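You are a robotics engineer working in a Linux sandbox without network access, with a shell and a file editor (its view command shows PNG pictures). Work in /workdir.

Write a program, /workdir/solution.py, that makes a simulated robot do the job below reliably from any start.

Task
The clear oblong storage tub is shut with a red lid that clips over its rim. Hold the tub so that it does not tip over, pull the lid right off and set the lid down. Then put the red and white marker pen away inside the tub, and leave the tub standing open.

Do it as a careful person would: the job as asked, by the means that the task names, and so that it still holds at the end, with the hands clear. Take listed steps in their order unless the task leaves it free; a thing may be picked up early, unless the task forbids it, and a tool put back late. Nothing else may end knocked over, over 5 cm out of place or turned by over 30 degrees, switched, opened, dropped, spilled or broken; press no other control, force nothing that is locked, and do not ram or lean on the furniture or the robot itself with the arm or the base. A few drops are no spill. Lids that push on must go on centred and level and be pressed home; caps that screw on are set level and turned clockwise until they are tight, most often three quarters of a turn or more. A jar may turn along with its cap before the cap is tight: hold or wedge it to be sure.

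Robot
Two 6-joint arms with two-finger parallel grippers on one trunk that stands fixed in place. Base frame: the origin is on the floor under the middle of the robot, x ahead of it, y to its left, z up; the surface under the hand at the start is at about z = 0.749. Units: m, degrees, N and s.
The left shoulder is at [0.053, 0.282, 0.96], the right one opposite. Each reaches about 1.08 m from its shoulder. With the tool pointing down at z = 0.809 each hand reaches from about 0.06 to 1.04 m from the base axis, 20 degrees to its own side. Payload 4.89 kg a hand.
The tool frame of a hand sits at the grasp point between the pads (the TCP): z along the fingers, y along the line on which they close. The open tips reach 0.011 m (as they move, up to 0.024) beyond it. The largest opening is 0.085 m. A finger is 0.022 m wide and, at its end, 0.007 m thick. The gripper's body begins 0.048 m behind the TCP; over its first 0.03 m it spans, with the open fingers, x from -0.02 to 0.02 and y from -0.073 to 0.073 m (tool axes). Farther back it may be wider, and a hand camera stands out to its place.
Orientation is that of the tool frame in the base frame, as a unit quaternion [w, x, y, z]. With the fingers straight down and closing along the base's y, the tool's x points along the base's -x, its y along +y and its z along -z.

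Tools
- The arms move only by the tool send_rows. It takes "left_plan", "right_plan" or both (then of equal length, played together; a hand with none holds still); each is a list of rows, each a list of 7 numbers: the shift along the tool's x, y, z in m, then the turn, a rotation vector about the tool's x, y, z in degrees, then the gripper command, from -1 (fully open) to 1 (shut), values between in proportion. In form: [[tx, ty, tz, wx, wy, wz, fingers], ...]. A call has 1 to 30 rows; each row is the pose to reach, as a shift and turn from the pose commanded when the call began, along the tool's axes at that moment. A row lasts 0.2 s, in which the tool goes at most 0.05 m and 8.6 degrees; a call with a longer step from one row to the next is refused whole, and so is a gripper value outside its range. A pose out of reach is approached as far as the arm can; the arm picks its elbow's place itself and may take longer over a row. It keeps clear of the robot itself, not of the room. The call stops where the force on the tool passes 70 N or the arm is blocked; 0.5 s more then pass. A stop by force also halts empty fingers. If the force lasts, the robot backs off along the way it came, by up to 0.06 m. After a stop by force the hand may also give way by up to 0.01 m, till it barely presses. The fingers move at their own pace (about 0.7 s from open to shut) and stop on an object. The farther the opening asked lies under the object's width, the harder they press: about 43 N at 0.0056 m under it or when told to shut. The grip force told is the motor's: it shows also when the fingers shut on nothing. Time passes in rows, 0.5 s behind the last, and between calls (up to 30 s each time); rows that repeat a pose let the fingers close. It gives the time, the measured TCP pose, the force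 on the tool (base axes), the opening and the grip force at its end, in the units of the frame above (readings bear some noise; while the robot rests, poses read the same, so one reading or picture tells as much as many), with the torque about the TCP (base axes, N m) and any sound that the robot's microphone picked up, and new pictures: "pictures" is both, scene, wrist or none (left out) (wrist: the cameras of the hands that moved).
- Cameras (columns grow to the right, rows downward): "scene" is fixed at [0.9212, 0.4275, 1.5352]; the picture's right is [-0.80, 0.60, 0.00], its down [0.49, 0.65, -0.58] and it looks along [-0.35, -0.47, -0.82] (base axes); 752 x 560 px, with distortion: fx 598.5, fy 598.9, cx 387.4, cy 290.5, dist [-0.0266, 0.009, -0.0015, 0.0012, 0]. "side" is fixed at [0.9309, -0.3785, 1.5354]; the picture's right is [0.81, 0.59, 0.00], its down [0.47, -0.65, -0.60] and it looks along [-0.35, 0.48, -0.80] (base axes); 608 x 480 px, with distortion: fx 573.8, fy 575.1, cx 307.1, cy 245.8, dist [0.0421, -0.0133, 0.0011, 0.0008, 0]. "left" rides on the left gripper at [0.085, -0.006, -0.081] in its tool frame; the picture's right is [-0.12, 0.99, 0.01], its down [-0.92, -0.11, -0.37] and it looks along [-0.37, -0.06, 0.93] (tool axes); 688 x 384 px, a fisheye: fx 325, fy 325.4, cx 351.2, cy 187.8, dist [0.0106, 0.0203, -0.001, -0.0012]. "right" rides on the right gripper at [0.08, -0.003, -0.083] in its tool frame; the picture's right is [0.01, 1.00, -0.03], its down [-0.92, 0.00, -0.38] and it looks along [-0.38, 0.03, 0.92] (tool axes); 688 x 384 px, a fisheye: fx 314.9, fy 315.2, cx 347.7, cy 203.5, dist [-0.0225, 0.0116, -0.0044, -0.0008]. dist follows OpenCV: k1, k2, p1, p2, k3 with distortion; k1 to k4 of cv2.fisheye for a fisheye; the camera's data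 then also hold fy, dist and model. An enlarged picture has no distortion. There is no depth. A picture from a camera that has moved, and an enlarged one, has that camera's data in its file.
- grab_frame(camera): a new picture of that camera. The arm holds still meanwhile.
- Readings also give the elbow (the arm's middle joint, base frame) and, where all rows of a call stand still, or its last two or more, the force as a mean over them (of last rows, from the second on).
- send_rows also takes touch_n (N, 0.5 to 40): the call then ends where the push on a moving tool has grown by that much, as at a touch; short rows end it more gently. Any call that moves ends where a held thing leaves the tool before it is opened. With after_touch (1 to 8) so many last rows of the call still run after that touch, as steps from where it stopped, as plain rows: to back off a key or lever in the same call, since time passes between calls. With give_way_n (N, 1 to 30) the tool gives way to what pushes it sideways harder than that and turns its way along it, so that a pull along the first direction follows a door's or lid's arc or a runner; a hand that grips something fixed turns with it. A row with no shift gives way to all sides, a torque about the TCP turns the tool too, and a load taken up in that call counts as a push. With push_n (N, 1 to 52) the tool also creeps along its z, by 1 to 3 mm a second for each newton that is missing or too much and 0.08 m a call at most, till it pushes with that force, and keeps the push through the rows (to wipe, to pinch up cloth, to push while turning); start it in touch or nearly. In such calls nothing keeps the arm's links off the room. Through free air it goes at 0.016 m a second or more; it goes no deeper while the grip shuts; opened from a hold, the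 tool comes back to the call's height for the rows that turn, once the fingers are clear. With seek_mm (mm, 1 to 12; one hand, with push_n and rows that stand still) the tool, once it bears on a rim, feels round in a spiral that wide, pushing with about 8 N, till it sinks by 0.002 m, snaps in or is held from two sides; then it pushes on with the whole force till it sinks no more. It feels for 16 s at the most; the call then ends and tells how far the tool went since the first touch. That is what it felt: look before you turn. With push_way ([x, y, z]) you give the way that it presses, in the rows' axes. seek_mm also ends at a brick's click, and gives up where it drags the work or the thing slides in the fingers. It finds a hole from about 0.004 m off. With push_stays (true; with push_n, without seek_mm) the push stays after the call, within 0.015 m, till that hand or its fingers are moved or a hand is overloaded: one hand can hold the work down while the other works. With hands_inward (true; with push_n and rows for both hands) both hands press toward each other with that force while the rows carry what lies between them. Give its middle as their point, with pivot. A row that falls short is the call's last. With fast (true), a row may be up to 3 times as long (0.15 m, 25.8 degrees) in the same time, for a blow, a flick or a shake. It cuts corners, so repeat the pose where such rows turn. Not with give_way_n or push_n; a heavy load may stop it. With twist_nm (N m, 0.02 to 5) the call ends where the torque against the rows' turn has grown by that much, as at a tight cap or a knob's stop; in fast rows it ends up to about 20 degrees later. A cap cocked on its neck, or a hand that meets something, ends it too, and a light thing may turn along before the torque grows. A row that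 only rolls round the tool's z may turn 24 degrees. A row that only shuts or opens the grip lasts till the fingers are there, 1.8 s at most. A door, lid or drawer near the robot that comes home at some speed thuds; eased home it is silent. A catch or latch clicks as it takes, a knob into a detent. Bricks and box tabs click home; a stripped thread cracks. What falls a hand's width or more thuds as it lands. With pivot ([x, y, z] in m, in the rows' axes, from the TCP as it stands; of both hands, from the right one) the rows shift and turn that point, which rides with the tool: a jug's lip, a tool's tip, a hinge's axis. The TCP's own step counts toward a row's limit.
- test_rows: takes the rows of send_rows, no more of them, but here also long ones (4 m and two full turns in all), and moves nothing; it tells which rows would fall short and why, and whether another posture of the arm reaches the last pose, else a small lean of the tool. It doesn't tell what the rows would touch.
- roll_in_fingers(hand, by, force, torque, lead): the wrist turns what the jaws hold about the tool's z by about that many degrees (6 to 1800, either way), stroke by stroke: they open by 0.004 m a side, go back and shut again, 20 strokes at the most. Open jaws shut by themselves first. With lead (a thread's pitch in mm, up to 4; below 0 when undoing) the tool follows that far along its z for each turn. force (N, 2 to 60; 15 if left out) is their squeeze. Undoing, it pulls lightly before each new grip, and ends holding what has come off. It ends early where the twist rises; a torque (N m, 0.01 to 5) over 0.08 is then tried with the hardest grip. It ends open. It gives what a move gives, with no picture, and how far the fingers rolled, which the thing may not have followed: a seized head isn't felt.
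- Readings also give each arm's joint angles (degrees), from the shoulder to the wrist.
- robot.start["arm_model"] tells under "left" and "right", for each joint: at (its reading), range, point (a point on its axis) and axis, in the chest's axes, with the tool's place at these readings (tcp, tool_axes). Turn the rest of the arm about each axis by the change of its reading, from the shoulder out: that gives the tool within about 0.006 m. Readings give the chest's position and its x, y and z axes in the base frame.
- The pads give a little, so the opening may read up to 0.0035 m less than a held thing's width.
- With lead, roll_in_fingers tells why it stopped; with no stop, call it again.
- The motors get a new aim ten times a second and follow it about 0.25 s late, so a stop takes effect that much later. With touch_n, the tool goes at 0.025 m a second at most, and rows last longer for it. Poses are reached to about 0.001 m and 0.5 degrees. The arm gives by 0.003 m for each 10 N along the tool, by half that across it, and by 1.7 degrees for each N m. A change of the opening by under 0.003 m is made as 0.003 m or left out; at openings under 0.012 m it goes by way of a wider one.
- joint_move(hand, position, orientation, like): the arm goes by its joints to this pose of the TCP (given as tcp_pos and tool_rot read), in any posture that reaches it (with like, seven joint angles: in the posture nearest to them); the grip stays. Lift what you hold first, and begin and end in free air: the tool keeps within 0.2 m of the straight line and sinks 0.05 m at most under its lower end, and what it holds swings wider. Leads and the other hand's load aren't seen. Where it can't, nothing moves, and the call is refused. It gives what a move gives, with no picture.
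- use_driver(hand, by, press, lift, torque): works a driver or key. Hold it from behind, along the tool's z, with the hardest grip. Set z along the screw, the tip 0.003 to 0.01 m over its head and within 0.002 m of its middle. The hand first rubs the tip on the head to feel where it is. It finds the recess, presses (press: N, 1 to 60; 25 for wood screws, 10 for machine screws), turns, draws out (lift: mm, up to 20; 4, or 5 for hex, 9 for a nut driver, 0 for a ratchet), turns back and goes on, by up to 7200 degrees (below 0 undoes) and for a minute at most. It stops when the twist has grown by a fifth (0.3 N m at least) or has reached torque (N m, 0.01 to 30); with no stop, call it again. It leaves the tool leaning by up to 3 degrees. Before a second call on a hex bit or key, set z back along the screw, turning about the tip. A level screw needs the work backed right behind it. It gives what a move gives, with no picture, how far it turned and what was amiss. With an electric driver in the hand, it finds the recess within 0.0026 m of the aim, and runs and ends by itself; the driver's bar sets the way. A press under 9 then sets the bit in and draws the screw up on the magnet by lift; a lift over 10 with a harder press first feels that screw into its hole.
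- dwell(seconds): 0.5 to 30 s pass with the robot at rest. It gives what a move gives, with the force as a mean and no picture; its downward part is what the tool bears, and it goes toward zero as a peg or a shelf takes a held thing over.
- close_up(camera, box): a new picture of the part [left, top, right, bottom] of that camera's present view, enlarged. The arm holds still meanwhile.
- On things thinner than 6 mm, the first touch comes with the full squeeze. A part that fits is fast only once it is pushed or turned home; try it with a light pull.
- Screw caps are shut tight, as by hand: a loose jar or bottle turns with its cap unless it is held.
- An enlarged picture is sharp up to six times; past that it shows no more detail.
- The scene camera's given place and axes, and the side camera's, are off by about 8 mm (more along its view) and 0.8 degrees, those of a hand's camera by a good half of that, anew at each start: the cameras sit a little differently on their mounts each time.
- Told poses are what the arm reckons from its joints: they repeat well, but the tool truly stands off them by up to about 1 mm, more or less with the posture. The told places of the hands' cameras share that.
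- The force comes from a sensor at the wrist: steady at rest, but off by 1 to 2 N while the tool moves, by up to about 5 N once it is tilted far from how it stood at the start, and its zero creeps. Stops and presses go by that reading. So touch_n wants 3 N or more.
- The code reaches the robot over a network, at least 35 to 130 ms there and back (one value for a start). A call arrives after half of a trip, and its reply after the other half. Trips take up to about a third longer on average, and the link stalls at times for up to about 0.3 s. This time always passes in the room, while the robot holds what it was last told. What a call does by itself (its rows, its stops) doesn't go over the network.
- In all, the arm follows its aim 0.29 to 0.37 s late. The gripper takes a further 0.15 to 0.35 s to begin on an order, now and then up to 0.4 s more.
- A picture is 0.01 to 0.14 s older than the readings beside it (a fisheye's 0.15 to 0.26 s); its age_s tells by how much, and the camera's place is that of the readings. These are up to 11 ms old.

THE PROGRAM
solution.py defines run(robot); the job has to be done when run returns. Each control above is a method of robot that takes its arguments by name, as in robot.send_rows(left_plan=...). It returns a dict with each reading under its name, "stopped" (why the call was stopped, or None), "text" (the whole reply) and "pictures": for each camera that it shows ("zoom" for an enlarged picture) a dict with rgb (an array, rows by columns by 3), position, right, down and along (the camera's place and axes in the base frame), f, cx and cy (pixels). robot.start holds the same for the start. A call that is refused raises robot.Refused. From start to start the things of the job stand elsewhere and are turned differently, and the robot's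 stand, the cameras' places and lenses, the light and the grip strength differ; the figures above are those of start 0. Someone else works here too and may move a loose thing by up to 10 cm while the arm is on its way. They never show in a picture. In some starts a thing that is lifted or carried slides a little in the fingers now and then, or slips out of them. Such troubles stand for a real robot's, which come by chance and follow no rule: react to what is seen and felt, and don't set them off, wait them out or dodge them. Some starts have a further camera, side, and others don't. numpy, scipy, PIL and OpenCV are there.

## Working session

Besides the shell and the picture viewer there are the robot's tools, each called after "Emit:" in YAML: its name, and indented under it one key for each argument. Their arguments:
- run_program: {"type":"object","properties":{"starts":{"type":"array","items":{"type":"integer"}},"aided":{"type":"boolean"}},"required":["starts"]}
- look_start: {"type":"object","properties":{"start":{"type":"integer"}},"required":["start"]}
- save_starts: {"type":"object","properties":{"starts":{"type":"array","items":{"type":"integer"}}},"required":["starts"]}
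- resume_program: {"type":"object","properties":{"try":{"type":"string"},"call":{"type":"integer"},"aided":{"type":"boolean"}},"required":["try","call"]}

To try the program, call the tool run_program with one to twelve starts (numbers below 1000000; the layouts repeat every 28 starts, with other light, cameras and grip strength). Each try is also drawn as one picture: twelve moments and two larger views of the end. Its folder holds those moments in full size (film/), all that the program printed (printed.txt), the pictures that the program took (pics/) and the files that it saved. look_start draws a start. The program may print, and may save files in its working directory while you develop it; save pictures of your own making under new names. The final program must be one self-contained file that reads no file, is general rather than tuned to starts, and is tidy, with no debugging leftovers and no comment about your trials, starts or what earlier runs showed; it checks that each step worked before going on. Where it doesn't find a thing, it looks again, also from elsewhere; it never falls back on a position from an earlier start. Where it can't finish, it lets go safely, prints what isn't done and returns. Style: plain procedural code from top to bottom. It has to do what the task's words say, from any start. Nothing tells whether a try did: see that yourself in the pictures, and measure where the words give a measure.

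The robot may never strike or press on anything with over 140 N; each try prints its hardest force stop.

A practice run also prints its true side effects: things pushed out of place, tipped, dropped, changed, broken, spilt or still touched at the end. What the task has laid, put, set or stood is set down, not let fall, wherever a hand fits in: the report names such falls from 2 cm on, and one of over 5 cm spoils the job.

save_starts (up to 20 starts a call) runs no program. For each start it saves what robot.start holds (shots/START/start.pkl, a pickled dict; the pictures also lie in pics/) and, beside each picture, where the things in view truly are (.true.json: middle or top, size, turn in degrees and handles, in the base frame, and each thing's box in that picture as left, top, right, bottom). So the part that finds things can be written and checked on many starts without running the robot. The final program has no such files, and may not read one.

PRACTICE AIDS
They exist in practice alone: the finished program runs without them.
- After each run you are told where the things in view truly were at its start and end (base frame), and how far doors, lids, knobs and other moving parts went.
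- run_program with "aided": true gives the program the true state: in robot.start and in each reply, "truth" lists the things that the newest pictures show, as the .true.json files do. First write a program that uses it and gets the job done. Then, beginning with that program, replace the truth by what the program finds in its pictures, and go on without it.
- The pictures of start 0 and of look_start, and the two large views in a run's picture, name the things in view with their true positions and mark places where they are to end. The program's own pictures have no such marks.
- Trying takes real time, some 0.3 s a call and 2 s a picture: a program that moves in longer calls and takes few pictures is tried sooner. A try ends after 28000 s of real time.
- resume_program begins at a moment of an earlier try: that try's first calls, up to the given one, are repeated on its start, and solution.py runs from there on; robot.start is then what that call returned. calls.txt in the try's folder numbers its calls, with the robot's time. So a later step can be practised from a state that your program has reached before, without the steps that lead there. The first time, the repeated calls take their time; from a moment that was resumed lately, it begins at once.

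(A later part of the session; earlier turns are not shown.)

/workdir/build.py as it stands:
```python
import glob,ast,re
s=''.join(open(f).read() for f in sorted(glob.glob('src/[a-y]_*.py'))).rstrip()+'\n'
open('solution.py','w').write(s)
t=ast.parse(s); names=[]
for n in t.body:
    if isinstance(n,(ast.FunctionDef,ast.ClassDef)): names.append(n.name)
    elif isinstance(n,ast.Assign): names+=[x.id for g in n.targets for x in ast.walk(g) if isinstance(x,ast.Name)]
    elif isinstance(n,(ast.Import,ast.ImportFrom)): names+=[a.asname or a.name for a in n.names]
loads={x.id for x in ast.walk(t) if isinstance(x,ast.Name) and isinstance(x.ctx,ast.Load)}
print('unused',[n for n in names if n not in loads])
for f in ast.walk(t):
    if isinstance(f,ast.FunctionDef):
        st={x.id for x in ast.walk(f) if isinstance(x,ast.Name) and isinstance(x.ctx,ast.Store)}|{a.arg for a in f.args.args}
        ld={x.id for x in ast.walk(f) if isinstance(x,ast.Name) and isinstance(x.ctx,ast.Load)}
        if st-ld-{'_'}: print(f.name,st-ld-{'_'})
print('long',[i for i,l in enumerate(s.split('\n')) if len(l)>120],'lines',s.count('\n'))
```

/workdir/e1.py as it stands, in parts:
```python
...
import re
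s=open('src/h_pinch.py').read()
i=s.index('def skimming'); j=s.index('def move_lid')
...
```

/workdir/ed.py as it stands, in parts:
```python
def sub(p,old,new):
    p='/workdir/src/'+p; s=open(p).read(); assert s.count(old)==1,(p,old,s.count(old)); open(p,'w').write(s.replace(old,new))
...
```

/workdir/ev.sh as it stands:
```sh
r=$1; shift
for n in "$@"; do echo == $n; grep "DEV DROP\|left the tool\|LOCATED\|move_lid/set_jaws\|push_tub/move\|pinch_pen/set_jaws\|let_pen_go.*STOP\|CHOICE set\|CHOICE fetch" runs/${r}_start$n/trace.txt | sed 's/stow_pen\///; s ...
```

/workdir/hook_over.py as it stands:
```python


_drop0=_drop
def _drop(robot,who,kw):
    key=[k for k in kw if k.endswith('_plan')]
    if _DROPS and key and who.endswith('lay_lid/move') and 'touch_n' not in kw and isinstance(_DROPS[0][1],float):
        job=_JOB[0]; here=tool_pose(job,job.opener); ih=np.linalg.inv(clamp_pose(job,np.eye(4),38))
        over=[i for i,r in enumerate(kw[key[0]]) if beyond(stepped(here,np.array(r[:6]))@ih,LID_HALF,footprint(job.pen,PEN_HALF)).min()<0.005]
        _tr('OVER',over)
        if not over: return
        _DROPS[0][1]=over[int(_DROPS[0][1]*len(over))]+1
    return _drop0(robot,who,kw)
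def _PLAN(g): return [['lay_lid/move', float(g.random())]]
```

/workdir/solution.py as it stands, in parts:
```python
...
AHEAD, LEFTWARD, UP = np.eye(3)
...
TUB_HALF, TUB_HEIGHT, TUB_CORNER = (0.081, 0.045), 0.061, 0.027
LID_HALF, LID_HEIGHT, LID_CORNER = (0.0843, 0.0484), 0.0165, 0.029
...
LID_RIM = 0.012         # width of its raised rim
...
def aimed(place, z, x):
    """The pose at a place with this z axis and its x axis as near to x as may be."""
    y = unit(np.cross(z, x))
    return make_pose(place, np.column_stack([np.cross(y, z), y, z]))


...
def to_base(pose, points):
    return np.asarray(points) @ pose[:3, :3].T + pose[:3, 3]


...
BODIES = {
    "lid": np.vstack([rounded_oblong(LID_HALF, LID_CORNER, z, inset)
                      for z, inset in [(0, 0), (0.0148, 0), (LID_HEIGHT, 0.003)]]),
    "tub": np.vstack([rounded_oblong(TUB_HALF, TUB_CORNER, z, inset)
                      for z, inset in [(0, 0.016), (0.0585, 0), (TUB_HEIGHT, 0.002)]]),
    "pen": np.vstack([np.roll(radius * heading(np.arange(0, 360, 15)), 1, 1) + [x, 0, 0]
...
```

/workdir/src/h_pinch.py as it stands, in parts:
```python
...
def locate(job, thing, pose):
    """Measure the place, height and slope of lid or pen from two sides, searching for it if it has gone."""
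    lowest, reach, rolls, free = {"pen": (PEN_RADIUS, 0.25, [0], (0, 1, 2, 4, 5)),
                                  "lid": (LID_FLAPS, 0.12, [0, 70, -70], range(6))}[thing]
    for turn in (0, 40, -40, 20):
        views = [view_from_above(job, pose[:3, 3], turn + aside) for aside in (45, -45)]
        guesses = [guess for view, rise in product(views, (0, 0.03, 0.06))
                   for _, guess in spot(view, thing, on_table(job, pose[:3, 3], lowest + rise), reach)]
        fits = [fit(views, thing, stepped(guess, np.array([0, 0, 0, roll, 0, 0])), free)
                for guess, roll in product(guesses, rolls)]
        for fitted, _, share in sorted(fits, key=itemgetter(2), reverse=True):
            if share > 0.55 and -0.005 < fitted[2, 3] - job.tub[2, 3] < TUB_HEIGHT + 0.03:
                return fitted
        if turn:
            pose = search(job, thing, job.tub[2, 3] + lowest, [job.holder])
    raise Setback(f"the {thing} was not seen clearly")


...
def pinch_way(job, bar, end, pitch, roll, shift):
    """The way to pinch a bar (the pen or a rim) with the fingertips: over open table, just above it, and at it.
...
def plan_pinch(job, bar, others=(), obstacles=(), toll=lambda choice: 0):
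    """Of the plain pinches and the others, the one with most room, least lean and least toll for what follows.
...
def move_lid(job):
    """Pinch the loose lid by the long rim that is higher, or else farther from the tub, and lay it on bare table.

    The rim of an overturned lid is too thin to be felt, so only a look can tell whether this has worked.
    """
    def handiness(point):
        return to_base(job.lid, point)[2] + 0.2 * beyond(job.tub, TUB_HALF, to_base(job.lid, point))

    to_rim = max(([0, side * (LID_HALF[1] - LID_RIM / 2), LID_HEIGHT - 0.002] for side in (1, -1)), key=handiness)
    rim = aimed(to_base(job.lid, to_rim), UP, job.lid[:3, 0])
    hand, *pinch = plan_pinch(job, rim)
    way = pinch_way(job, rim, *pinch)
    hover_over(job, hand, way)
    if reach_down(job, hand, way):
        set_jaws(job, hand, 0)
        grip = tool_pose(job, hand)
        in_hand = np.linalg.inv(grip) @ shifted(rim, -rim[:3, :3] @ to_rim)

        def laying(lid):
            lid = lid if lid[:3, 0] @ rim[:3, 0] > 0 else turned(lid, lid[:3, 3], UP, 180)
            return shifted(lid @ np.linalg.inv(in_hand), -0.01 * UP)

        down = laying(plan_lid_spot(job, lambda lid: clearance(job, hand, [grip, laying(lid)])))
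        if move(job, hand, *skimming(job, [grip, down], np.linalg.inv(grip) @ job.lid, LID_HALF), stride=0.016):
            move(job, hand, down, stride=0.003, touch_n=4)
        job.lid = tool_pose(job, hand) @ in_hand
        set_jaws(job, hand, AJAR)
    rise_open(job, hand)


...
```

```bash
cd /workdir && grep -m1 -B42 "LOCATED lid" runs/065_start0/trace.txt | cut -c1-150; grep "LOCATED lid" runs/06[45]_start0/trace.txt | cut -c1-190; ls runs/065_start0/pics | grep png | tr '\n' ' '
```

```text
     fit lid 2 [ 0.5989 -0.1153  0.7532] yaw 59.2 pitch -3.3 share 0.82  | true [0.6, -0.116, 0.763] -121.0 tilt 3 z [0.749, 0.776]
     fit lid 2 [ 0.5991 -0.1153  0.7528] yaw 59.2 pitch -3.3 share 0.82  | true [0.6, -0.116, 0.763] -121.0 tilt 3 z [0.749, 0.776]
     fit lid 2 [ 0.6016 -0.1178  0.7457] yaw 58.9 pitch -4.2 share 0.82  | true [0.6, -0.116, 0.763] -121.0 tilt 3 z [0.749, 0.776]
     fit lid 2 [ 0.602  -0.1156  0.7463] yaw 58.9 pitch -4.4 share 0.82  | true [0.6, -0.116, 0.763] -121.0 tilt 3 z [0.749, 0.776]
     fit lid 2 [ 0.6    -0.113   0.7624] yaw 59.9 pitch -4.8 share 0.80  | true [0.6, -0.116, 0.763] -121.0 tilt 3 z [0.749, 0.776]
     fit lid 2 [ 0.6006 -0.1164  0.7482] yaw 59.2 pitch -3.4 share 0.79  | true [0.6, -0.116, 0.763] -121.0 tilt 3 z [0.749, 0.776]
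     fit lid 2 [ 0.5979 -0.1234  0.7452] yaw 58.3 pitch -4.6 share 0.78  | true [0.6, -0.116, 0.763] -121.0 tilt 3 z [0.749, 0.776]
     fit lid 2 [ 0.5945 -0.1176  0.7862] yaw 62.2 pitch 8.2 share 0.41  | true [0.6, -0.116, 0.763] -121.0 tilt 3 z [0.749, 0.776]
     fit lid 2 [ 0.6014 -0.1194  0.7448] yaw 58.5 pitch -5.1 share 0.90  | true [0.6, -0.116, 0.763] -121.0 tilt 3 z [0.749, 0.776]
     fit lid 2 [ 0.599  -0.1153  0.7531] yaw 59.2 pitch -3.3 share 0.81  | true [0.6, -0.116, 0.763] -121.0 tilt 3 z [0.749, 0.776]
     fit lid 2 [ 0.6003 -0.113   0.7715] yaw 63.8 pitch 10.6 share 0.40  | true [0.6, -0.116, 0.763] -121.0 tilt 3 z [0.749, 0.776]
     fit lid 2 [ 0.6024 -0.1183  0.7453] yaw 59.0 pitch -4.3 share 0.85  | true [0.6, -0.116, 0.763] -121.0 tilt 3 z [0.749, 0.776]
     fit lid 2 [ 0.5949 -0.1289  0.7441] yaw 59.5 pitch 0.9 share 0.68  | true [0.6, -0.116, 0.763] -121.0 tilt 3 z [0.749, 0.776]
     fit lid 2 [ 0.5917 -0.1238  0.7865] yaw 62.1 pitch 9.6 share 0.49  | true [0.6, -0.116, 0.763] -121.0 tilt 3 z [0.749, 0.776]
     fit lid 2 [ 0.6019 -0.1189  0.7456] yaw 58.8 pitch -4.3 share 0.88  | true [0.6, -0.116, 0.763] -121.0 tilt 3 z [0.749, 0.776]
     fit lid 2 [ 0.5854 -0.0675  0.7557] yaw 151.3 pitch 1.7 share 0.25  | true [0.6, -0.116, 0.763] -121.0 tilt 3 z [0.749, 0.776]
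     fit lid 2 [ 0.5851 -0.067   0.759 ] yaw 150.6 pitch 1.1 share 0.24  | true [0.6, -0.116, 0.763] -121.0 tilt 3 z [0.749, 0.776]
     fit lid 2 [ 0.4869 -0.0741  0.9155] yaw 146.5 pitch -27.0 share 0.02  | true [0.6, -0.116, 0.763] -121.0 tilt 3 z [0.749, 0.776]
     fit lid 2 [ 0.599  -0.1153  0.7531] yaw 59.2 pitch -3.3 share 0.81  | true [0.6, -0.116, 0.763] -121.0 tilt 3 z [0.749, 0.776]
     fit lid 2 [ 0.5996 -0.1116  0.7711] yaw 58.2 pitch -6.0 share 0.58  | true [0.6, -0.116, 0.763] -121.0 tilt 3 z [0.749, 0.776]
     fit lid 2 [ 0.6024 -0.1184  0.7454] yaw 58.9 pitch -4.6 share 0.85  | true [0.6, -0.116, 0.763] -121.0 tilt 3 z [0.749, 0.776]
     fit lid 2 [ 0.5989 -0.1153  0.7531] yaw 59.2 pitch -3.3 share 0.82  | true [0.6, -0.116, 0.763] -121.0 tilt 3 z [0.749, 0.776]
     fit lid 2 [ 0.6035 -0.1053  0.7711] yaw 57.8 pitch -9.4 share 0.48  | true [0.6, -0.116, 0.763] -121.0 tilt 3 z [0.749, 0.776]
     fit lid 2 [ 0.6018 -0.1178  0.7454] yaw 59.0 pitch -3.9 share 0.88  | true [0.6, -0.116, 0.763] -121.0 tilt 3 z [0.749, 0.776]
     fit lid 2 [ 0.6015 -0.1155  0.7472] yaw 58.9 pitch -4.4 share 0.82  | true [0.6, -0.116, 0.763] -121.0 tilt 3 z [0.749, 0.776]
     fit lid 2 [ 0.6308 -0.0315  0.8907] yaw 56.5 pitch -20.6 share 0.03  | true [0.6, -0.116, 0.763] -121.0 tilt 3 z [0.749, 0.776]
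     fit lid 2 [ 0.6018 -0.118   0.7453] yaw 59.0 pitch -3.9 share 0.87  | true [0.6, -0.116, 0.763] -121.0 tilt 3 z [0.749, 0.776]
     fit lid 2 [ 0.5962 -0.1268  0.7437] yaw 58.8 pitch -1.3 share 0.66  | true [0.6, -0.116, 0.763] -121.0 tilt 3 z [0.749, 0.776]
     fit lid 2 [ 0.589  -0.1274  0.785 ] yaw 60.7 pitch 3.5 share 0.41  | true [0.6, -0.116, 0.763] -121.0 tilt 3 z [0.749, 0.776]
     fit lid 2 [ 0.6003 -0.1218  0.7439] yaw 58.3 pitch -5.3 share 0.90  | true [0.6, -0.116, 0.763] -121.0 tilt 3 z [0.749, 0.776]
     fit lid 2 [ 0.5989 -0.1153  0.7531] yaw 59.2 pitch -3.3 share 0.81  | true [0.6, -0.116, 0.763] -121.0 tilt 3 z [0.749, 0.776]
     fit lid 2 [ 0.6213 -0.0593  0.8426] yaw 55.8 pitch -21.5 share 0.01  | true [0.6, -0.116, 0.763] -121.0 tilt 3 z [0.749, 0.776]
     fit lid 2 [ 0.599  -0.1152  0.7531] yaw 59.2 pitch -3.4 share 0.81  | true [0.6, -0.116, 0.763] -121.0 tilt 3 z [0.749, 0.776]
     fit lid 2 [ 0.599  -0.1153  0.7531] yaw 59.2 pitch -3.4 share 0.82  | true [0.6, -0.116, 0.763] -121.0 tilt 3 z [0.749, 0.776]
     fit lid 2 [ 0.5985 -0.1121  0.7781] yaw 58.8 pitch -3.4 share 0.50  | true [0.6, -0.116, 0.763] -121.0 tilt 3 z [0.749, 0.776]
     fit lid 2 [ 0.6016 -0.1179  0.7456] yaw 58.9 pitch -4.3 share 0.86  | true [0.6, -0.116, 0.763] -121.0 tilt 3 z [0.749, 0.776]
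     fit lid 2 [ 0.5855 -0.0673  0.7557] yaw 150.9 pitch 1.5 share 0.24  | true [0.6, -0.116, 0.763] -121.0 tilt 3 z [0.749, 0.776]
     fit lid 2 [ 0.5853 -0.0497  0.7913] yaw 149.7 pitch -3.1 share 0.18  | true [0.6, -0.116, 0.763] -121.0 tilt 3 z [0.749, 0.776]
     fit lid 2 [ 0.5947 -0.0589  0.7291] yaw 142.3 pitch -23.1 share 0.16  | true [0.6, -0.116, 0.763] -121.0 tilt 3 z [0.749, 0.776]
     fit lid 2 [ 0.599  -0.1152  0.7531] yaw 59.2 pitch -3.3 share 0.82  | true [0.6, -0.116, 0.763] -121.0 tilt 3 z [0.749, 0.776]
     fit lid 2 [ 0.6092 -0.0915  0.7886] yaw 56.6 pitch -17.3 share 0.35  | true [0.6, -0.116, 0.763] -121.0 tilt 3 z [0.749, 0.776]
     fit lid 2 [ 0.6024 -0.1183  0.7453] yaw 58.9 pitch -4.4 share 0.85  | true [0.6, -0.116, 0.763] -121.0 tilt 3 z [0.749, 0.776]
     LOCATED lid [ 0.6014 -0.1194  0.7448] yaw 58.5 pitch -5.1 tilt 19 | true [0.6, -0.116, 0.763] -121.0 tilt 3 z [0.749, 0.776]
runs/064_start0/trace.txt:     LOCATED lid [ 0.602  -0.1184  0.745 ] yaw 58.9 pitch -4.0 tilt 18 | true [0.6, -0.115, 0.763] -121.0 tilt 3 z [0.749, 0.776]
runs/064_start0/trace.txt:     LOCATED lid [ 0.6329 -0.1098  0.7533] yaw 71.3 pitch -2.1 tilt 3 | true [0.634, -0.108, 0.763] -109.0 tilt 3 z [0.749, 0.776]
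runs/064_start0/trace.txt:     LOCATED lid [ 0.6096 -0.1064  0.7536] yaw 70.1 pitch -3.4 tilt 4 | true [0.61, -0.107, 0.763] -110.0 tilt 3 z [0.749, 0.776]
runs/064_start0/trace.txt:     LOCATED lid [ 0.6264 -0.114   0.7528] yaw 71.0 pitch -3.9 tilt 4 | true [0.627, -0.114, 0.763] -109.0 tilt 3 z [0.749, 0.776]
runs/064_start0/trace.txt:     LOCATED lid [ 0.5999 -0.1107  0.7536] yaw 71.5 pitch -3.2 tilt 3 | true [0.6, -0.111, 0.763] -108.0 tilt 3 z [0.749, 0.776]
runs/064_start0/trace.txt:     LOCATED lid [ 0.6146 -0.1128  0.7534] yaw 74.8 pitch -3.5 tilt 4 | true [0.615, -0.113, 0.763] -105.0 tilt 3 z [0.749, 0.776]
runs/065_start0/trace.txt:     LOCATED lid [ 0.6014 -0.1194  0.7448] yaw 58.5 pitch -5.1 tilt 19 | true [0.6, -0.116, 0.763] -121.0 tilt 3 z [0.749, 0.776]
runs/065_start0/trace.txt:     LOCATED lid [ 0.5662 -0.0927  0.7501] yaw 56.4 pitch -5.3 tilt 24 | true [0.564, -0.09, 0.763] -123.0 tilt 3 z [0.749, 0.776]
runs/065_start0/trace.txt:     LOCATED lid [ 0.5475 -0.0924  0.7461] yaw 50.2 pitch -4.2 tilt 28 | true [0.545, -0.089, 0.763] -129.0 tilt 3 z [0.749, 0.776]
runs/065_start0/trace.txt:     LOCATED lid [ 0.5587 -0.0846  0.7535] yaw 73.6 pitch -3.5 tilt 4 | true [0.559, -0.085, 0.763] -106.0 tilt 3 z [0.749, 0.776]
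runs/065_start0/trace.txt:     LOCATED lid [ 0.5779 -0.0872  0.7527] yaw 81.4 pitch -3.8 tilt 4 | true [0.578, -0.088, 0.763] -98.0 tilt 3 z [0.749, 0.776]
000_left.png 000_right.png 000_scene.png 000_side.png 001_scene.png 002_scene.png 008_left.png 011_left.png 015_left.png 021_left.png 023_left.png 026_left.png 031_right.png 044_scene.png 058_right.png 068_left.png 072_left.png 082_left.png 090_left.png 094_left.png 104_left.png 118_left.png 132_left.png 140_left.png 144_left.png 153_left.png 161_left.png 164_left.png 174_left.png 187_left.png 201_left.png 208_left.png 212_left.png 221_left.png 234_left.png 247_left.png 260_left.png 
```

```bash
cd /workdir && python - <<'E'
from ed import *
sub('h_pinch.py','''            if share > 0.55 and -0.005 < fitted[2, 3] - job.tub[2, 3] < TUB_HEIGHT + 0.03:
''','''            foot = to_base(fitted, BODIES[thing])[:, 2].min() - job.tub[2, 3]
            if share > 0.55 and -0.011 < foot < TUB_HEIGHT + 0.025:
''')
sub('h_pinch.py','''    The rim of an overturned lid is too thin to be felt, so only a look can tell whether this has worked.
    """
''','''    The fingertips point a little toward the lid's middle, to get a purchase on the low rim. That of an
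    overturned lid is too thin to be felt, so only a look can tell whether this has worked.
    """
''')
sub('h_pinch.py','''    to_rim = max(([0, side * (LID_HALF[1] - LID_RIM / 2), LID_HEIGHT - 0.002] for side in (1, -1)), key=handiness)
    rim = aimed(to_base(job.lid, to_rim), UP, job.lid[:3, 0])
    hand, *pinch = plan_pinch(job, rim)
''','''    def toll(choice):
        fingers = pinch_way(job, rim, *choice[1:])[-1][:3, 2]
        return 0.06 * abs(np.sign(to_rim[1]) * job.lid[:3, 1] @ fingers + 0.3)

    to_rim = max(([0, side * (LID_HALF[1] - LID_RIM / 2), LID_HEIGHT - 0.005] for side in (1, -1)), key=handiness)
    rim = aimed(to_base(job.lid, to_rim), UP, job.lid[:3, 0])
    leaning = product([job.holder], (1, -1), range(-20, 21, 5), (-15, 15), [0])
    hand, *pinch = plan_pinch(job, rim, leaning, toll=toll)
''')
E
python build.py; cat src/*.py hook_over.py > solution.py
```

```text
unused ['run']
long [] lines 1340
```

Emit:
run_program:
  starts: [5,6,13,16,18,22,24,26]
  aided: true

```text
start 5: the program ran to its end; ended at 223 s after 111 calls; force stops 0; side effects: none; picture: runs/066_start5/film.png
truly, at the start (base frame, m): trimmings tub middle [0.851, 0.104, 0.776], turned -55.0 degrees; marker pen middle [0.639, -0.099, 0.755], turned -84.0 degrees; small spray bottle trigger middle [0.779, -0.252, 0.926], turned to -0.0 degrees (shut 0.0, open 20.0); small spray bottle middle [0.777, -0.282, 0.858], turned -92.0 degrees; box lid middle [0.879, -0.185, 0.839], turned -127.0 degrees; gift box middle [0.879, -0.185, 0.792], turned -127.0 degrees; hand vacuum power button middle [0.542, -0.55, 0.898], slid to -0.0 (shut 0.0, open 0.002); hand vacuum middle [0.598, -0.493, 0.822], turned -134.0 degrees; lid middle [0.851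, 0.104, 0.805], turned -55.0 degrees; kitchen scale tare button middle [0.78, -0.473, 0.765], slid to -0.0 (shut 0.0, open 0.002)
truly, at the end (base frame, m): trimmings tub middle [0.852, 0.103, 0.776], turned -55.0 degrees; marker pen middle [0.851, 0.105, 0.76], turned -55.0 degrees; hand vacuum middle [0.598, -0.493, 0.822], turned -134.0 degrees; lid middle [0.57, -0.233, 0.759], turned -44.0 degrees
truly, parts that move: small spray bottle trigger turns from 0 (shut) to 20 (open) degrees: -0 at the start, -0 to -0 on the way, -0 at the end; hand vacuum power button slides from 0 (shut) to 2 (open) mm: -0 at the start, -0 to -0 on the way, -0 at the end; kitchen scale tare button slides from 0 (shut) to 2 (open) mm: -0 at the start, -0 to -0 on the way, -0 at the end; top pedestal drawer slides from 0 (shut) to 455 (open) mm: 0 at the start, 0 to 0 on the way, 0 at the end; ink pad lid turns from 0 (shut) to 178 (open) degrees: -0 at the start, -0 to -0 on the way, -0 at the end; glue gun power key slides from 0 (shut) to 2 (open) mm: -0 at the start, -0 to -0 on the way, -0 at the end
The lid lies on the table, and the pen is inside the open tub.

start 6: the program ran to its end; ended at 298 s after 155 calls; force stops 0; side effects: none; picture: runs/066_start6/film.png
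truly, at the start (base frame, m): trimmings tub middle [0.81, 0.124, 0.778], turned -59.0 degrees; marker pen middle [0.545, -0.082, 0.757], turned -164.0 degrees; small spray bottle trigger middle [0.7, -0.276, 0.928], turned to -0.0 degrees (shut 0.0, open 20.0); small spray bottle middle [0.695, -0.306, 0.86], turned -101.0 degrees; box lid middle [0.848, -0.209, 0.843], turned -122.0 degrees; lid middle [0.81, 0.124, 0.807], turned -59.0 degrees; gift box middle [0.848, -0.209, 0.795], turned -122.0 degrees; hand vacuum power button middle [0.512, -0.524, 0.9], slid to -0.0 (shut 0.0, open 0.002); hand vacuum middle [0.544, -0.45, 0.823], turned -113.0 degrees; kitchen scale tare button middle [0.74, -0.452, 0.767], slid to -0.0 (shut 0.0, open 0.002); gold sequin jar cap middle [0.942, -0.099, 0.821], turned -171.0 degrees; gold sequin jar middle [0.942, -0.099, 0.786], turned -171.0 degrees
truly, at the end (base frame, m): trimmings tub middle [0.809, 0.123, 0.778], turned -58.0 degrees; marker pen middle [0.81, 0.121, 0.759], turned 124.0 degrees; hand vacuum power button middle [0.512, -0.524, 0.9], slid to -0.0 (shut 0.0, open 0.002); hand vacuum middle [0.544, -0.45, 0.823], turned -113.0 degrees; lid middle [0.454, -0.274, 0.761], turned -41.0 degrees; small spray bottle trigger middle [0.7, -0.276, 0.928], turned to -0.0 degrees (shut 0.0, open 20.0); small spray bottle middle [0.695, -0.306, 0.86], turned -101.0 degrees
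truly, parts that move: small spray bottle trigger turns from 0 (shut) to 20 (open) degrees: -0 at the start, -0 to -0 on the way, -0 at the end; hand vacuum power button slides from 0 (shut) to 2 (open) mm: -0 at the start, -0 to -0 on the way, -0 at the end; kitchen scale tare button slides from 0 (shut) to 2 (open) mm: -0 at the start, -0 to -0 on the way, -0 at the end; top pedestal drawer slides from 0 (shut) to 455 (open) mm: 0 at the start, 0 to 0 on the way, 0 at the end; ink pad lid turns from 0 (shut) to 178 (open) degrees: -0 at the start, -0 to -0 on the way, -0 at the end
The lid lies on the table, and the pen is inside the open tub.

start 13: the program ran to its end; ended at 228 s after 112 calls; force stops 0; side effects: none; picture: runs/066_start13/film.png
truly, at the start (base frame, m): trimmings tub middle [0.856, 0.107, 0.779], turned -45.0 degrees; marker pen middle [0.71, -0.228, 0.758], turned 72.0 degrees; small spray bottle trigger middle [0.787, -0.295, 0.929], turned to -0.0 degrees (shut 0.0, open 20.0); hand vacuum power button middle [0.576, -0.585, 0.901], slid to -0.0 (shut 0.0, open 0.002); small spray bottle middle [0.812, -0.312, 0.862], turned -35.0 degrees; hand vacuum middle [0.609, -0.511, 0.825], turned -114.0 degrees
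truly, at the end (base frame, m): trimmings tub middle [0.856, 0.106, 0.78], turned -45.0 degrees; marker pen middle [0.858, 0.107, 0.761], turned 136.0 degrees; hand vacuum power button middle [0.576, -0.585, 0.901], slid to -0.0 (shut 0.0, open 0.002); hand vacuum middle [0.609, -0.511, 0.825], turned -114.0 degrees; lid middle [0.54, -0.28, 0.763], turned -44.0 degrees; small spray bottle trigger middle [0.787, -0.295, 0.929], turned to -0.0 degrees (shut 0.0, open 20.0)
truly, parts that move: small spray bottle trigger turns from 0 (shut) to 20 (open) degrees: -0 at the start, -0 to -0 on the way, -0 at the end; hand vacuum power button slides from 0 (shut) to 2 (open) mm: -0 at the start, -0 to -0 on the way, -0 at the end; kitchen scale tare button slides from 0 (shut) to 2 (open) mm: -0 at the start, -0 to -0 on the way, -0 at the end; top pedestal drawer slides from 0 (shut) to 455 (open) mm: 0 at the start, 0 to 0 on the way, 0 at the end; ink pad lid turns from 0 (shut) to 178 (open) degrees: -0 at the start, -0 to -0 on the way, -0 at the end
The lid lies on the table, and the pen is inside the open tub.

start 16: the program ran to its end; ended at 220 s after 110 calls; force stops 0; side effects: none; picture: runs/066_start16/film.png
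truly, at the start (base frame, m): trimmings tub middle [0.874, 0.176, 0.784], turned -32.0 degrees; marker pen middle [0.794, 0.018, 0.762], turned 65.0 degrees; small spray bottle trigger middle [0.761, -0.182, 0.934], turned to -0.0 degrees (shut 0.0, open 20.0); small spray bottle middle [0.79, -0.191, 0.866], turned -18.0 degrees; hand vacuum power button middle [0.575, -0.433, 0.905], slid to -0.0 (shut 0.0, open 0.002); box lid middle [0.913, -0.092, 0.843], turned -169.0 degrees; hand vacuum middle [0.645, -0.393, 0.829], turned -151.0 degrees; gift box middle [0.913, -0.092, 0.798], turned -169.0 degrees; kitchen scale tare button middle [0.839, -0.423, 0.772], slid to -0.0 (shut 0.0, open 0.002)
truly, at the end (base frame, m): trimmings tub middle [0.875, 0.176, 0.784], turned -32.0 degrees; marker pen middle [0.876, 0.176, 0.766], turned 148.0 degrees; hand vacuum power button middle [0.575, -0.433, 0.905], slid to -0.0 (shut 0.0, open 0.002); hand vacuum middle [0.645, -0.393, 0.829], turned -151.0 degrees
truly, parts that move: small spray bottle trigger turns from 0 (shut) to 20 (open) degrees: -0 at the start, -0 to -0 on the way, -0 at the end; hand vacuum power button slides from 0 (shut) to 2 (open) mm: -0 at the start, -0 to -0 on the way, -0 at the end; kitchen scale tare button slides from 0 (shut) to 2 (open) mm: -0 at the start, -0 to -0 on the way, -0 at the end; top pedestal drawer slides from 0 (shut) to 455 (open) mm: 0 at the start, 0 to 0 on the way, 0 at the end; ink pad lid turns from 0 (shut) to 178 (open) degrees: -0 at the start, -0 to -0 on the way, -0 at the end; glue gun power key slides from 0 (shut) to 2 (open) mm: -0 at the start, -0 to -0 on the way, -0 at the end
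The lid lies on the table, and the pen is inside the open tub.

start 18: the program ran to its end; ended at 205 s after 106 calls; force stops 0; side effects: none; picture: runs/066_start18/film.png
truly, at the start (base frame, m): trimmings tub middle [0.854, 0.123, 0.79], turned -34.0 degrees; marker pen middle [0.546, -0.183, 0.769], turned -173.0 degrees; small spray bottle trigger middle [0.735, -0.286, 0.94], turned to -0.0 degrees (shut 0.0, open 20.0); small spray bottle middle [0.757, -0.308, 0.872], turned -45.0 degrees; hand vacuum power button middle [0.545, -0.551, 0.912], slid to -0.0 (shut 0.0, open 0.002); box lid middle [0.886, -0.233, 0.857], turned -143.0 degrees; lid middle [0.854, 0.123, 0.819], turned -34.0 degrees
truly, at the end (base frame, m): trimmings tub middle [0.854, 0.122, 0.79], turned -34.0 degrees; marker pen middle [0.856, 0.121, 0.772], turned 148.0 degrees; hand vacuum power button middle [0.545, -0.551, 0.912], slid to -0.0 (shut 0.0, open 0.002); hand vacuum middle [0.602, -0.495, 0.836], turned -135.0 degrees; small spray bottle trigger middle [0.735, -0.286, 0.94], turned to -0.0 degrees (shut 0.0, open 20.0)
truly, parts that move: small spray bottle trigger turns from 0 (shut) to 20 (open) degrees: -0 at the start, -0 to -0 on the way, -0 at the end; hand vacuum power button slides from 0 (shut) to 2 (open) mm: -0 at the start, -0 to -0 on the way, -0 at the end; kitchen scale tare button slides from 0 (shut) to 2 (open) mm: -0 at the start, -0 to -0 on the way, -0 at the end; ink pad lid turns from 0 (shut) to 178 (open) degrees: -0 at the start, -0 to -0 on the way, -0 at the end; top pedestal drawer slides from 0 (shut) to 455 (open) mm: 0 at the start, 0 to 0 on the way, 0 at the end
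The lid lies on the table, and the pen is inside the open tub.

start 22: the program ran to its end; ended at 249 s after 128 calls; force stops 0; side effects: none; picture: runs/066_start22/film.png
truly, at the start (base frame, m): trimmings tub middle [0.889, 0.055, 0.782], turned -51.0 degrees; marker pen middle [0.821, -0.125, 0.761], turned -175.0 degrees; small spray bottle trigger middle [0.761, -0.318, 0.932], turned to -0.0 degrees (shut 0.0, open 20.0); small spray bottle middle [0.791, -0.321, 0.865], turned -6.0 degrees; hand vacuum power button middle [0.557, -0.579, 0.904], slid to -0.0 (shut 0.0, open 0.002); hand vacuum middle [0.595, -0.508, 0.828], turned -118.0 degrees; box lid middle [0.93, -0.283, 0.844], turned -163.0 degrees; kitchen scale tare button middle [0.792, -0.512, 0.771], slid to -0.0 (shut 0.0, open 0.002); gift box middle [0.93, -0.283, 0.798], turned -163.0 degrees; ink pad lid middle [0.731, -0.629, 0.768], turned to -0.0 degrees (shut 0.0, open 178.0); ink pad middle [0.731, -0.631, 0.759], turned -163.0 degrees; kitchen scale middle [0.888, -0.546, 0.761], turned -142.0 degrees; sequin dish middle [0.989, -0.414, 0.775], turned -148.0 degrees
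truly, at the end (base frame, m): trimmings tub middle [0.89, 0.055, 0.783], turned -50.0 degrees; marker pen middle [0.891, 0.055, 0.764], turned 130.0 degrees; hand vacuum power button middle [0.557, -0.579, 0.904], slid to -0.0 (shut 0.0, open 0.002); hand vacuum middle [0.595, -0.508, 0.828], turned -118.0 degrees; small spray bottle trigger middle [0.761, -0.318, 0.932], turned to -0.0 degrees (shut 0.0, open 20.0)
truly, parts that move: small spray bottle trigger turns from 0 (shut) to 20 (open) degrees: -0 at the start, -0 to -0 on the way, -0 at the end; hand vacuum power button slides from 0 (shut) to 2 (open) mm: -0 at the start, -0 to -0 on the way, -0 at the end; kitchen scale tare button slides from 0 (shut) to 2 (open) mm: -0 at the start, -0 to -0 on the way, -0 at the end; ink pad lid turns from 0 (shut) to 178 (open) degrees: -0 at the start, -0 to -0 on the way, -0 at the end; top pedestal drawer slides from 0 (shut) to 455 (open) mm: 0 at the start, 0 to 0 on the way, 0 at the end
The lid lies on the table, and the pen is inside the open tub.

start 24: the program ran to its end; ended at 171 s after 93 calls; force stops 0; side effects: none; picture: runs/066_start24/film.png
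truly, at the start (base frame, m): trimmings tub middle [0.827, 0.13, 0.782], turned -56.0 degrees; marker pen middle [0.588, -0.116, 0.761], turned -41.0 degrees; small spray bottle trigger middle [0.769, -0.26, 0.932], turned to -0.0 degrees (shut 0.0, open 20.0); small spray bottle middle [0.781, -0.288, 0.864], turned -66.0 degrees; hand vacuum power button middle [0.529, -0.509, 0.904], slid to -0.0 (shut 0.0, open 0.002); box lid middle [0.862, -0.173, 0.849], turned -154.0 degrees; hand vacuum middle [0.574, -0.443, 0.828], turned -124.0 degrees; gift box middle [0.862, -0.173, 0.8], turned -154.0 degrees; kitchen scale tare button middle [0.754, -0.475, 0.771], slid to -0.0 (shut 0.0, open 0.002); kitchen scale middle [0.854, -0.493, 0.761], turned -132.0 degrees; sequin dish middle [0.959, -0.351, 0.775], turned -136.0 degrees; lid middle [0.827, 0.13, 0.811], turned -56.0 degrees; ink pad lid middle [0.69, -0.599, 0.768], turned to -0.0 degrees (shut 0.0, open 178.0); gold sequin jar cap middle [1.003, -0.133, 0.825], turned -138.0 degrees; ink pad middle [0.693, -0.599, 0.759], turned -102.0 degrees
truly, at the end (base frame, m): trimmings tub middle [0.827, 0.13, 0.782], turned -55.0 degrees; marker pen middle [0.827, 0.127, 0.765], turned -55.0 degrees; hand vacuum power button middle [0.529, -0.509, 0.904], slid to -0.0 (shut 0.0, open 0.002); hand vacuum middle [0.574, -0.443, 0.828], turned -124.0 degrees; small spray bottle trigger middle [0.769, -0.26, 0.932], turned to -0.0 degrees (shut 0.0, open 20.0)
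truly, parts that move: small spray bottle trigger turns from 0 (shut) to 20 (open) degrees: -0 at the start, -0 to -0 on the way, -0 at the end; hand vacuum power button slides from 0 (shut) to 2 (open) mm: -0 at the start, -0 to -0 on the way, -0 at the end; kitchen scale tare button slides from 0 (shut) to 2 (open) mm: -0 at the start, -0 to -0 on the way, -0 at the end; ink pad lid turns from 0 (shut) to 178 (open) degrees: -0 at the start, -0 to -0 on the way, -0 at the end; top pedestal drawer slides from 0 (shut) to 455 (open) mm: 0 at the start, 0 to 0 on the way, 0 at the end
The lid lies on the table, and the pen is inside the open tub.

start 26: the program ran to its end; ended at 223 s after 107 calls; force stops 0; side effects: none; picture: runs/066_start26/film.png
truly, at the start (base frame, m): trimmings tub middle [0.836, 0.171, 0.776], turned -48.0 degrees; marker pen middle [0.805, -0.001, 0.755], turned -69.0 degrees; small spray bottle trigger middle [0.79, -0.245, 0.926], turned to -0.0 degrees (shut 0.0, open 20.0); lid middle [0.836, 0.171, 0.805], turned -48.0 degrees; small spray bottle middle [0.81, -0.268, 0.858], turned -49.0 degrees; hand vacuum power button middle [0.6, -0.516, 0.898], slid to -0.0 (shut 0.0, open 0.002)
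truly, at the end (base frame, m): trimmings tub middle [0.842, 0.172, 0.776], turned -45.0 degrees; marker pen middle [0.845, 0.172, 0.759], turned -45.0 degrees; hand vacuum power button middle [0.6, -0.516, 0.898], slid to -0.0 (shut 0.0, open 0.002); hand vacuum middle [0.651, -0.454, 0.821], turned -129.0 degrees
truly, parts that move: small spray bottle trigger turns from 0 (shut) to 20 (open) degrees: -0 at the start, -0 to -0 on the way, -0 at the end; hand vacuum power button slides from 0 (shut) to 2 (open) mm: -0 at the start, -0 to -0 on the way, -0 at the end; kitchen scale tare button slides from 0 (shut) to 2 (open) mm: -0 at the start, -0 to -0 on the way, -0 at the end; top pedestal drawer slides from 0 (shut) to 455 (open) mm: 0 at the start, 0 to 0 on the way, 0 at the end; ink pad lid turns from 0 (shut) to 178 (open) degrees: -0 at the start, -0 to -0 on the way, -0 at the end
The lid lies on the table, and the pen is inside the open tub.
```

```bash
cd /workdir && sh ev.sh 066 5 6 13 16 18 22 24 26 | grep -v "CHOICE\|w 0.03[56]"
```

```text
== 5
38 lay_lid/move r [0.5567, -0.1362, 0.8341] w 0.0 STOP DEV DROP 
     lid [0.64, -0.142, 0.768] -95.0 tilt 2 z [0.756, 0.779]
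61 settle_lid/move_lid/set_jaws l [0.5923, -0.1389, 0.7908] w 0.0119  
     lid [0.57, -0.233, 0.759] -44.0 tilt 3 z [0.746, 0.773]
     pen [0.657, -0.097, 0.756] -84.0 tilt 108 z [0.743, 0.769]
88 pinch_pen/set_jaws l [0.6564, -0.0971, 0.77] w 0.0166  
93 put_pen_in/let_pen_go/move l [0.8501, 0.1046, 0.7847] w 0.0166 TOUCH 20
     pen [0.851, 0.105, 0.76] -55.0 tilt 108 z [0.747, 0.773]
== 6
37 lay_lid/move r [0.5356, -0.0863, 0.834] w 0.0 STOP DEV DROP 
     lid [0.636, -0.095, 0.766] -94.0 tilt 10 z [0.746, 0.786]
61 settle_lid/move_lid/set_jaws l [0.5899, -0.0936, 0.7985] w 0.0132  
62 settle_lid/move_lid/move l [0.5439, -0.1531, 0.8394] w 0.0 STOP stopped in row 9 (left hand): the held thing lef
     lid [0.597, -0.104, 0.767] -88.0 tilt 10 z [0.746, 0.787]
76 settle_lid/move_lid/set_jaws l [0.5532, -0.107, 0.7998] w 0.0127  
77 settle_lid/move_lid/move l [0.5458, -0.1185, 0.8419] w 0.0 STOP stopped in row 5 (left hand): the held thing lef
     lid [0.589, -0.102, 0.767] -90.0 tilt 10 z [0.747, 0.786]
91 settle_lid/move_lid/set_jaws l [0.544, -0.1047, 0.7986] w 0.0132  
92 settle_lid/move_lid/move l [0.5349, -0.119, 0.8395] w 0.0 STOP stopped in row 5 (left hand): the held thing left
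     lid [0.582, -0.095, 0.767] -92.0 tilt 9 z [0.747, 0.786]
106 settle_lid/move_lid/set_jaws l [0.5369, -0.0971, 0.7985] w 0.0132  
     lid [0.454, -0.274, 0.761] -41.0 tilt 3 z [0.748, 0.775]
     pen [0.534, -0.075, 0.755] -164.0 tilt 54 z [0.742, 0.769]
133 pinch_pen/set_jaws l [0.5329, -0.0759, 0.7721] w 0.0168  
138 put_pen_in/let_pen_go/move l [0.8087, 0.1201, 0.787] w 0.0163 TOUCH 20
     pen [0.81, 0.121, 0.759] 124.0 tilt 54 z [0.746, 0.773]
== 13
39 lay_lid/move r [0.6018, -0.1176, 0.8367] w 0.0 STOP DEV DROP 
     lid [0.687, -0.108, 0.771] -83.0 tilt 10 z [0.745, 0.796]
63 settle_lid/move_lid/set_jaws l [0.6386, -0.1143, 0.7891] w 0.0127  
     lid [0.54, -0.28, 0.763] -44.0 tilt 3 z [0.749, 0.776]
     pen [0.719, -0.23, 0.757] 67.0 tilt 54 z [0.743, 0.771]
90 pinch_pen/set_jaws l [0.7189, -0.2276, 0.7759] w 0.0168  
95 put_pen_in/let_pen_go/move l [0.8546, 0.1072, 0.7905] w 0.0165 TOUCH 20
     pen [0.858, 0.107, 0.761] 136.0 tilt 54 z [0.747, 0.775]
== 16
36 lay_lid/move r [0.709, 0.0528, 0.8886] w 0.0 STOP DEV DROP 
     lid [0.759, 0.085, 0.77] -38.0 tilt 7 z [0.75, 0.79]
60 settle_lid/move_lid/set_jaws l [0.7295, 0.0473, 0.7973] w 0.0133  
     lid [0.674, -0.1, 0.767] -42.0 tilt 3 z [0.753, 0.78]
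     pen [0.792, 0.007, 0.762] 72.0 tilt 36 z [0.748, 0.775]
87 pinch_pen/set_jaws l [0.7913, 0.0102, 0.7791] w 0.0166  
92 put_pen_in/let_pen_go/move l [0.8728, 0.1768, 0.7937] w 0.0163 TOUCH 19
     pen [0.876, 0.176, 0.766] 148.0 tilt 36 z [0.752, 0.779]
== 18
     pen [0.546, -0.183, 0.769] -173.0 tilt 0 z [0.76, 0.778]
67 pinch_pen/set_jaws l [0.5464, -0.1847, 0.7845] w 0.0163  
68 put_pen_in/move l [0.5614, -0.2001, 0.82] w 0.0 STOP stopped in row 9 (left hand): the held thing left the tool;
     pen [0.562, -0.198, 0.768] 176.0 tilt 36 z [0.755, 0.782]
86 pinch_pen/set_jaws l [0.5615, -0.1997, 0.7847] w 0.0163  
91 put_pen_in/let_pen_go/move l [0.8545, 0.1218, 0.7983] w 0.0163 TOUCH 20
     pen [0.856, 0.121, 0.772] 148.0 tilt 36 z [0.759, 0.786]
== 22
37 lay_lid/move r [0.6775, -0.0855, 0.8451] w 0.0 STOP DEV DROP 
     lid [0.763, -0.073, 0.769] -77.0 tilt 7 z [0.75, 0.789]
61 settle_lid/move_lid/set_jaws l [0.7158, -0.0842, 0.7915] w 0.0124  
     lid [0.665, -0.203, 0.766] -63.0 tilt 3 z [0.752, 0.779]
     pen [0.82, -0.115, 0.76] -176.0 tilt 54 z [0.746, 0.774]
88 pinch_pen/set_jaws l [0.8168, -0.1159, 0.7782] w 0.0164  
89 put_pen_in/move l [0.8207, -0.0228, 0.8391] w 0.0 STOP stopped in row 23 (left hand): the held thing left the to
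     pen [0.791, -0.008, 0.76] 130.0 tilt 36 z [0.747, 0.774]
107 pinch_pen/set_jaws l [0.7893, -0.007, 0.7777] w 0.0164  
111 put_pen_in/let_pen_go/move l [0.8894, 0.0554, 0.7914] w 0.0164 TOUCH 20
     pen [0.891, 0.055, 0.764] 130.0 tilt 36 z [0.751, 0.778]
== 24
36 lay_lid/move r [0.6626, 0.0008, 0.8869] w 0.0 STOP DEV DROP ['heard: thud', 'stopped in row 11 (right hand): the
     lid [0.739, 0.054, 0.76] -57.0 tilt 180 z [0.752, 0.769]
     pen [0.588, -0.116, 0.761] -41.0 tilt 0 z [0.752, 0.77]
70 pinch_pen/set_jaws l [0.5905, -0.1168, 0.7764] w 0.0163  
75 put_pen_in/let_pen_go/move l [0.8307, 0.1263, 0.7904] w 0.0163 TOUCH 20
     pen [0.827, 0.127, 0.765] -55.0 tilt 0 z [0.756, 0.774]
== 26
35 lay_lid/move r [0.6866, 0.0199, 0.8752] w 0.0 STOP DEV DROP 
     lid [0.781, 0.066, 0.763] -2.0 tilt 8 z [0.744, 0.782]
58 settle_lid/move_lid/set_jaws l [0.7774, 0.023, 0.792] w 0.0129  
     lid [0.654, -0.092, 0.759] -27.0 tilt 3 z [0.746, 0.773]
     pen [0.828, 0.008, 0.755] -68.0 tilt 144 z [0.741, 0.769]
85 pinch_pen/set_jaws l [0.8272, 0.0095, 0.7695] w 0.0165  
90 put_pen_in/let_pen_go/move l [0.8433, 0.1734, 0.7836] w 0.0165 TOUCH 20
     pen [0.845, 0.172, 0.759] -45.0 tilt 144 z [0.745, 0.773]
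```

```bash
cd /workdir && python build.py && cp solution.py v6.py && rm -rf src_v6 && cp -r src src_v6 && diff v5.py v6.py
```

```text
unused ['run']
long [] lines 1340
970c970,971
<             if share > 0.55 and -0.005 < fitted[2, 3] - job.tub[2, 3] < TUB_HEIGHT + 0.03:
---
>             foot = to_base(fitted, BODIES[thing])[:, 2].min() - job.tub[2, 3]
>             if share > 0.55 and -0.011 < foot < TUB_HEIGHT + 0.025:
1039c1040,1044
<     """Pinch the loose lid by the long rim that is higher, or else farther from the tub, and lay it on bare table."""
---
>     """Pinch the loose lid by the long rim that is higher, or else farther from the tub, and lay it on bare table.
> 
>     The fingertips point a little toward the lid's middle, to get a purchase on the low rim. That of an
>     overturned lid is too thin to be felt, so only a look can tell whether this has worked.
>     """
1043c1048,1052
<     to_rim = max(([0, side * (LID_HALF[1] - LID_RIM / 2), LID_HEIGHT - 0.002] for side in (1, -1)), key=handiness)
---
>     def toll(choice):
>         fingers = pinch_way(job, rim, *choice[1:])[-1][:3, 2]
>         return 0.06 * abs(np.sign(to_rim[1]) * job.lid[:3, 1] @ fingers + 0.3)
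> 
>     to_rim = max(([0, side * (LID_HALF[1] - LID_RIM / 2), LID_HEIGHT - 0.005] for side in (1, -1)), key=handiness)
1045c1054,1055
<     hand, *pinch = plan_pinch(job, rim)
---
>     leaning = product([job.holder], (1, -1), range(-20, 21, 5), (-15, 15), [0])
>     hand, *pinch = plan_pinch(job, rim, leaning, toll=toll)
1050d1059
<     if holds(job, hand):
1065a1075,1082
> def pen_on_table(job):
>     return job.pen[2, 3] - job.tub[2, 3] < PEN_RADIUS + 0.006
> 
> 
> def lid_covers_pen(job):
>     return pen_on_table(job) and from_block(job.lid, LID_HALF, LID_HEIGHT, footprint(job.pen, PEN_HALF)).min() < 0.003
> 
> 
1068c1085
<     for _ in range(TRIES):
---
>     for _ in range(2 * TRIES):
1071,1072c1088,1090
<         flat, on_edge = rim[:, 2].max() < job.tub[2, 3] + LID_FLAPS + 0.014, abs(job.lid[2, 2]) < 0.15
<         if flat or (on_edge and beyond(job.tub, TUB_HALF, rim).min() > 0.005):
---
>         flat = rim[:, 2].max() < job.tub[2, 3] + LID_FLAPS + 0.014 and not lid_covers_pen(job)
>         stands_free = abs(job.lid[2, 2]) < 0.15 and beyond(job.tub, TUB_HALF, rim).min() > 0.005
>         if flat or stands_free:
1227d1244
<     on_bare_table = job.pen[2, 3] - job.tub[2, 3] < PEN_RADIUS + 0.006
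1229c1246
<     if on_bare_table:
---
>     if pen_on_table(job):
1235,1239c1252,1253
<     tight = min(clearance(job, hand, way), 0.002) if on_bare_table else -np.inf
<     if clearance(job, hand, way, tub) < tight:
<         push_tub(job, -0.07 * np.sign(to_own(job.tub, job.pen[:3, 3])[1]))
<         return
<     if clearance(job, hand, way, lid) < tight:
---
>     tight = min(clearance(job, hand, way), 0.002) if pen_on_table(job) else -np.inf
>     if lid_covers_pen(job) or clearance(job, hand, way, lid) < tight:
1242a1257,1259
>     if clearance(job, hand, way, tub) < tight:
>         push_tub(job, -0.07 * np.sign(to_own(job.tub, job.pen[:3, 3])[1]))
>         return
1277a1295,1301
> def check_lid(job):
>     """Make sure that the lid still lies as it was laid."""
>     if look(job, "lid", on_table(job, job.lid[:3, 3], LID_FLAPS), 0.03) is None:
>         settle_lid(job)
>         rest(job, job.holder)
> 
> 
1305c1329,1330
<              (set_lid_down, "setting the lid down"), (stow_pen, "putting the pen into the tub")]
---
>              (set_lid_down, "setting the lid down"), (stow_pen, "putting the pen into the tub"),
>              (check_lid, "making sure that the lid still lies on the table")]
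```

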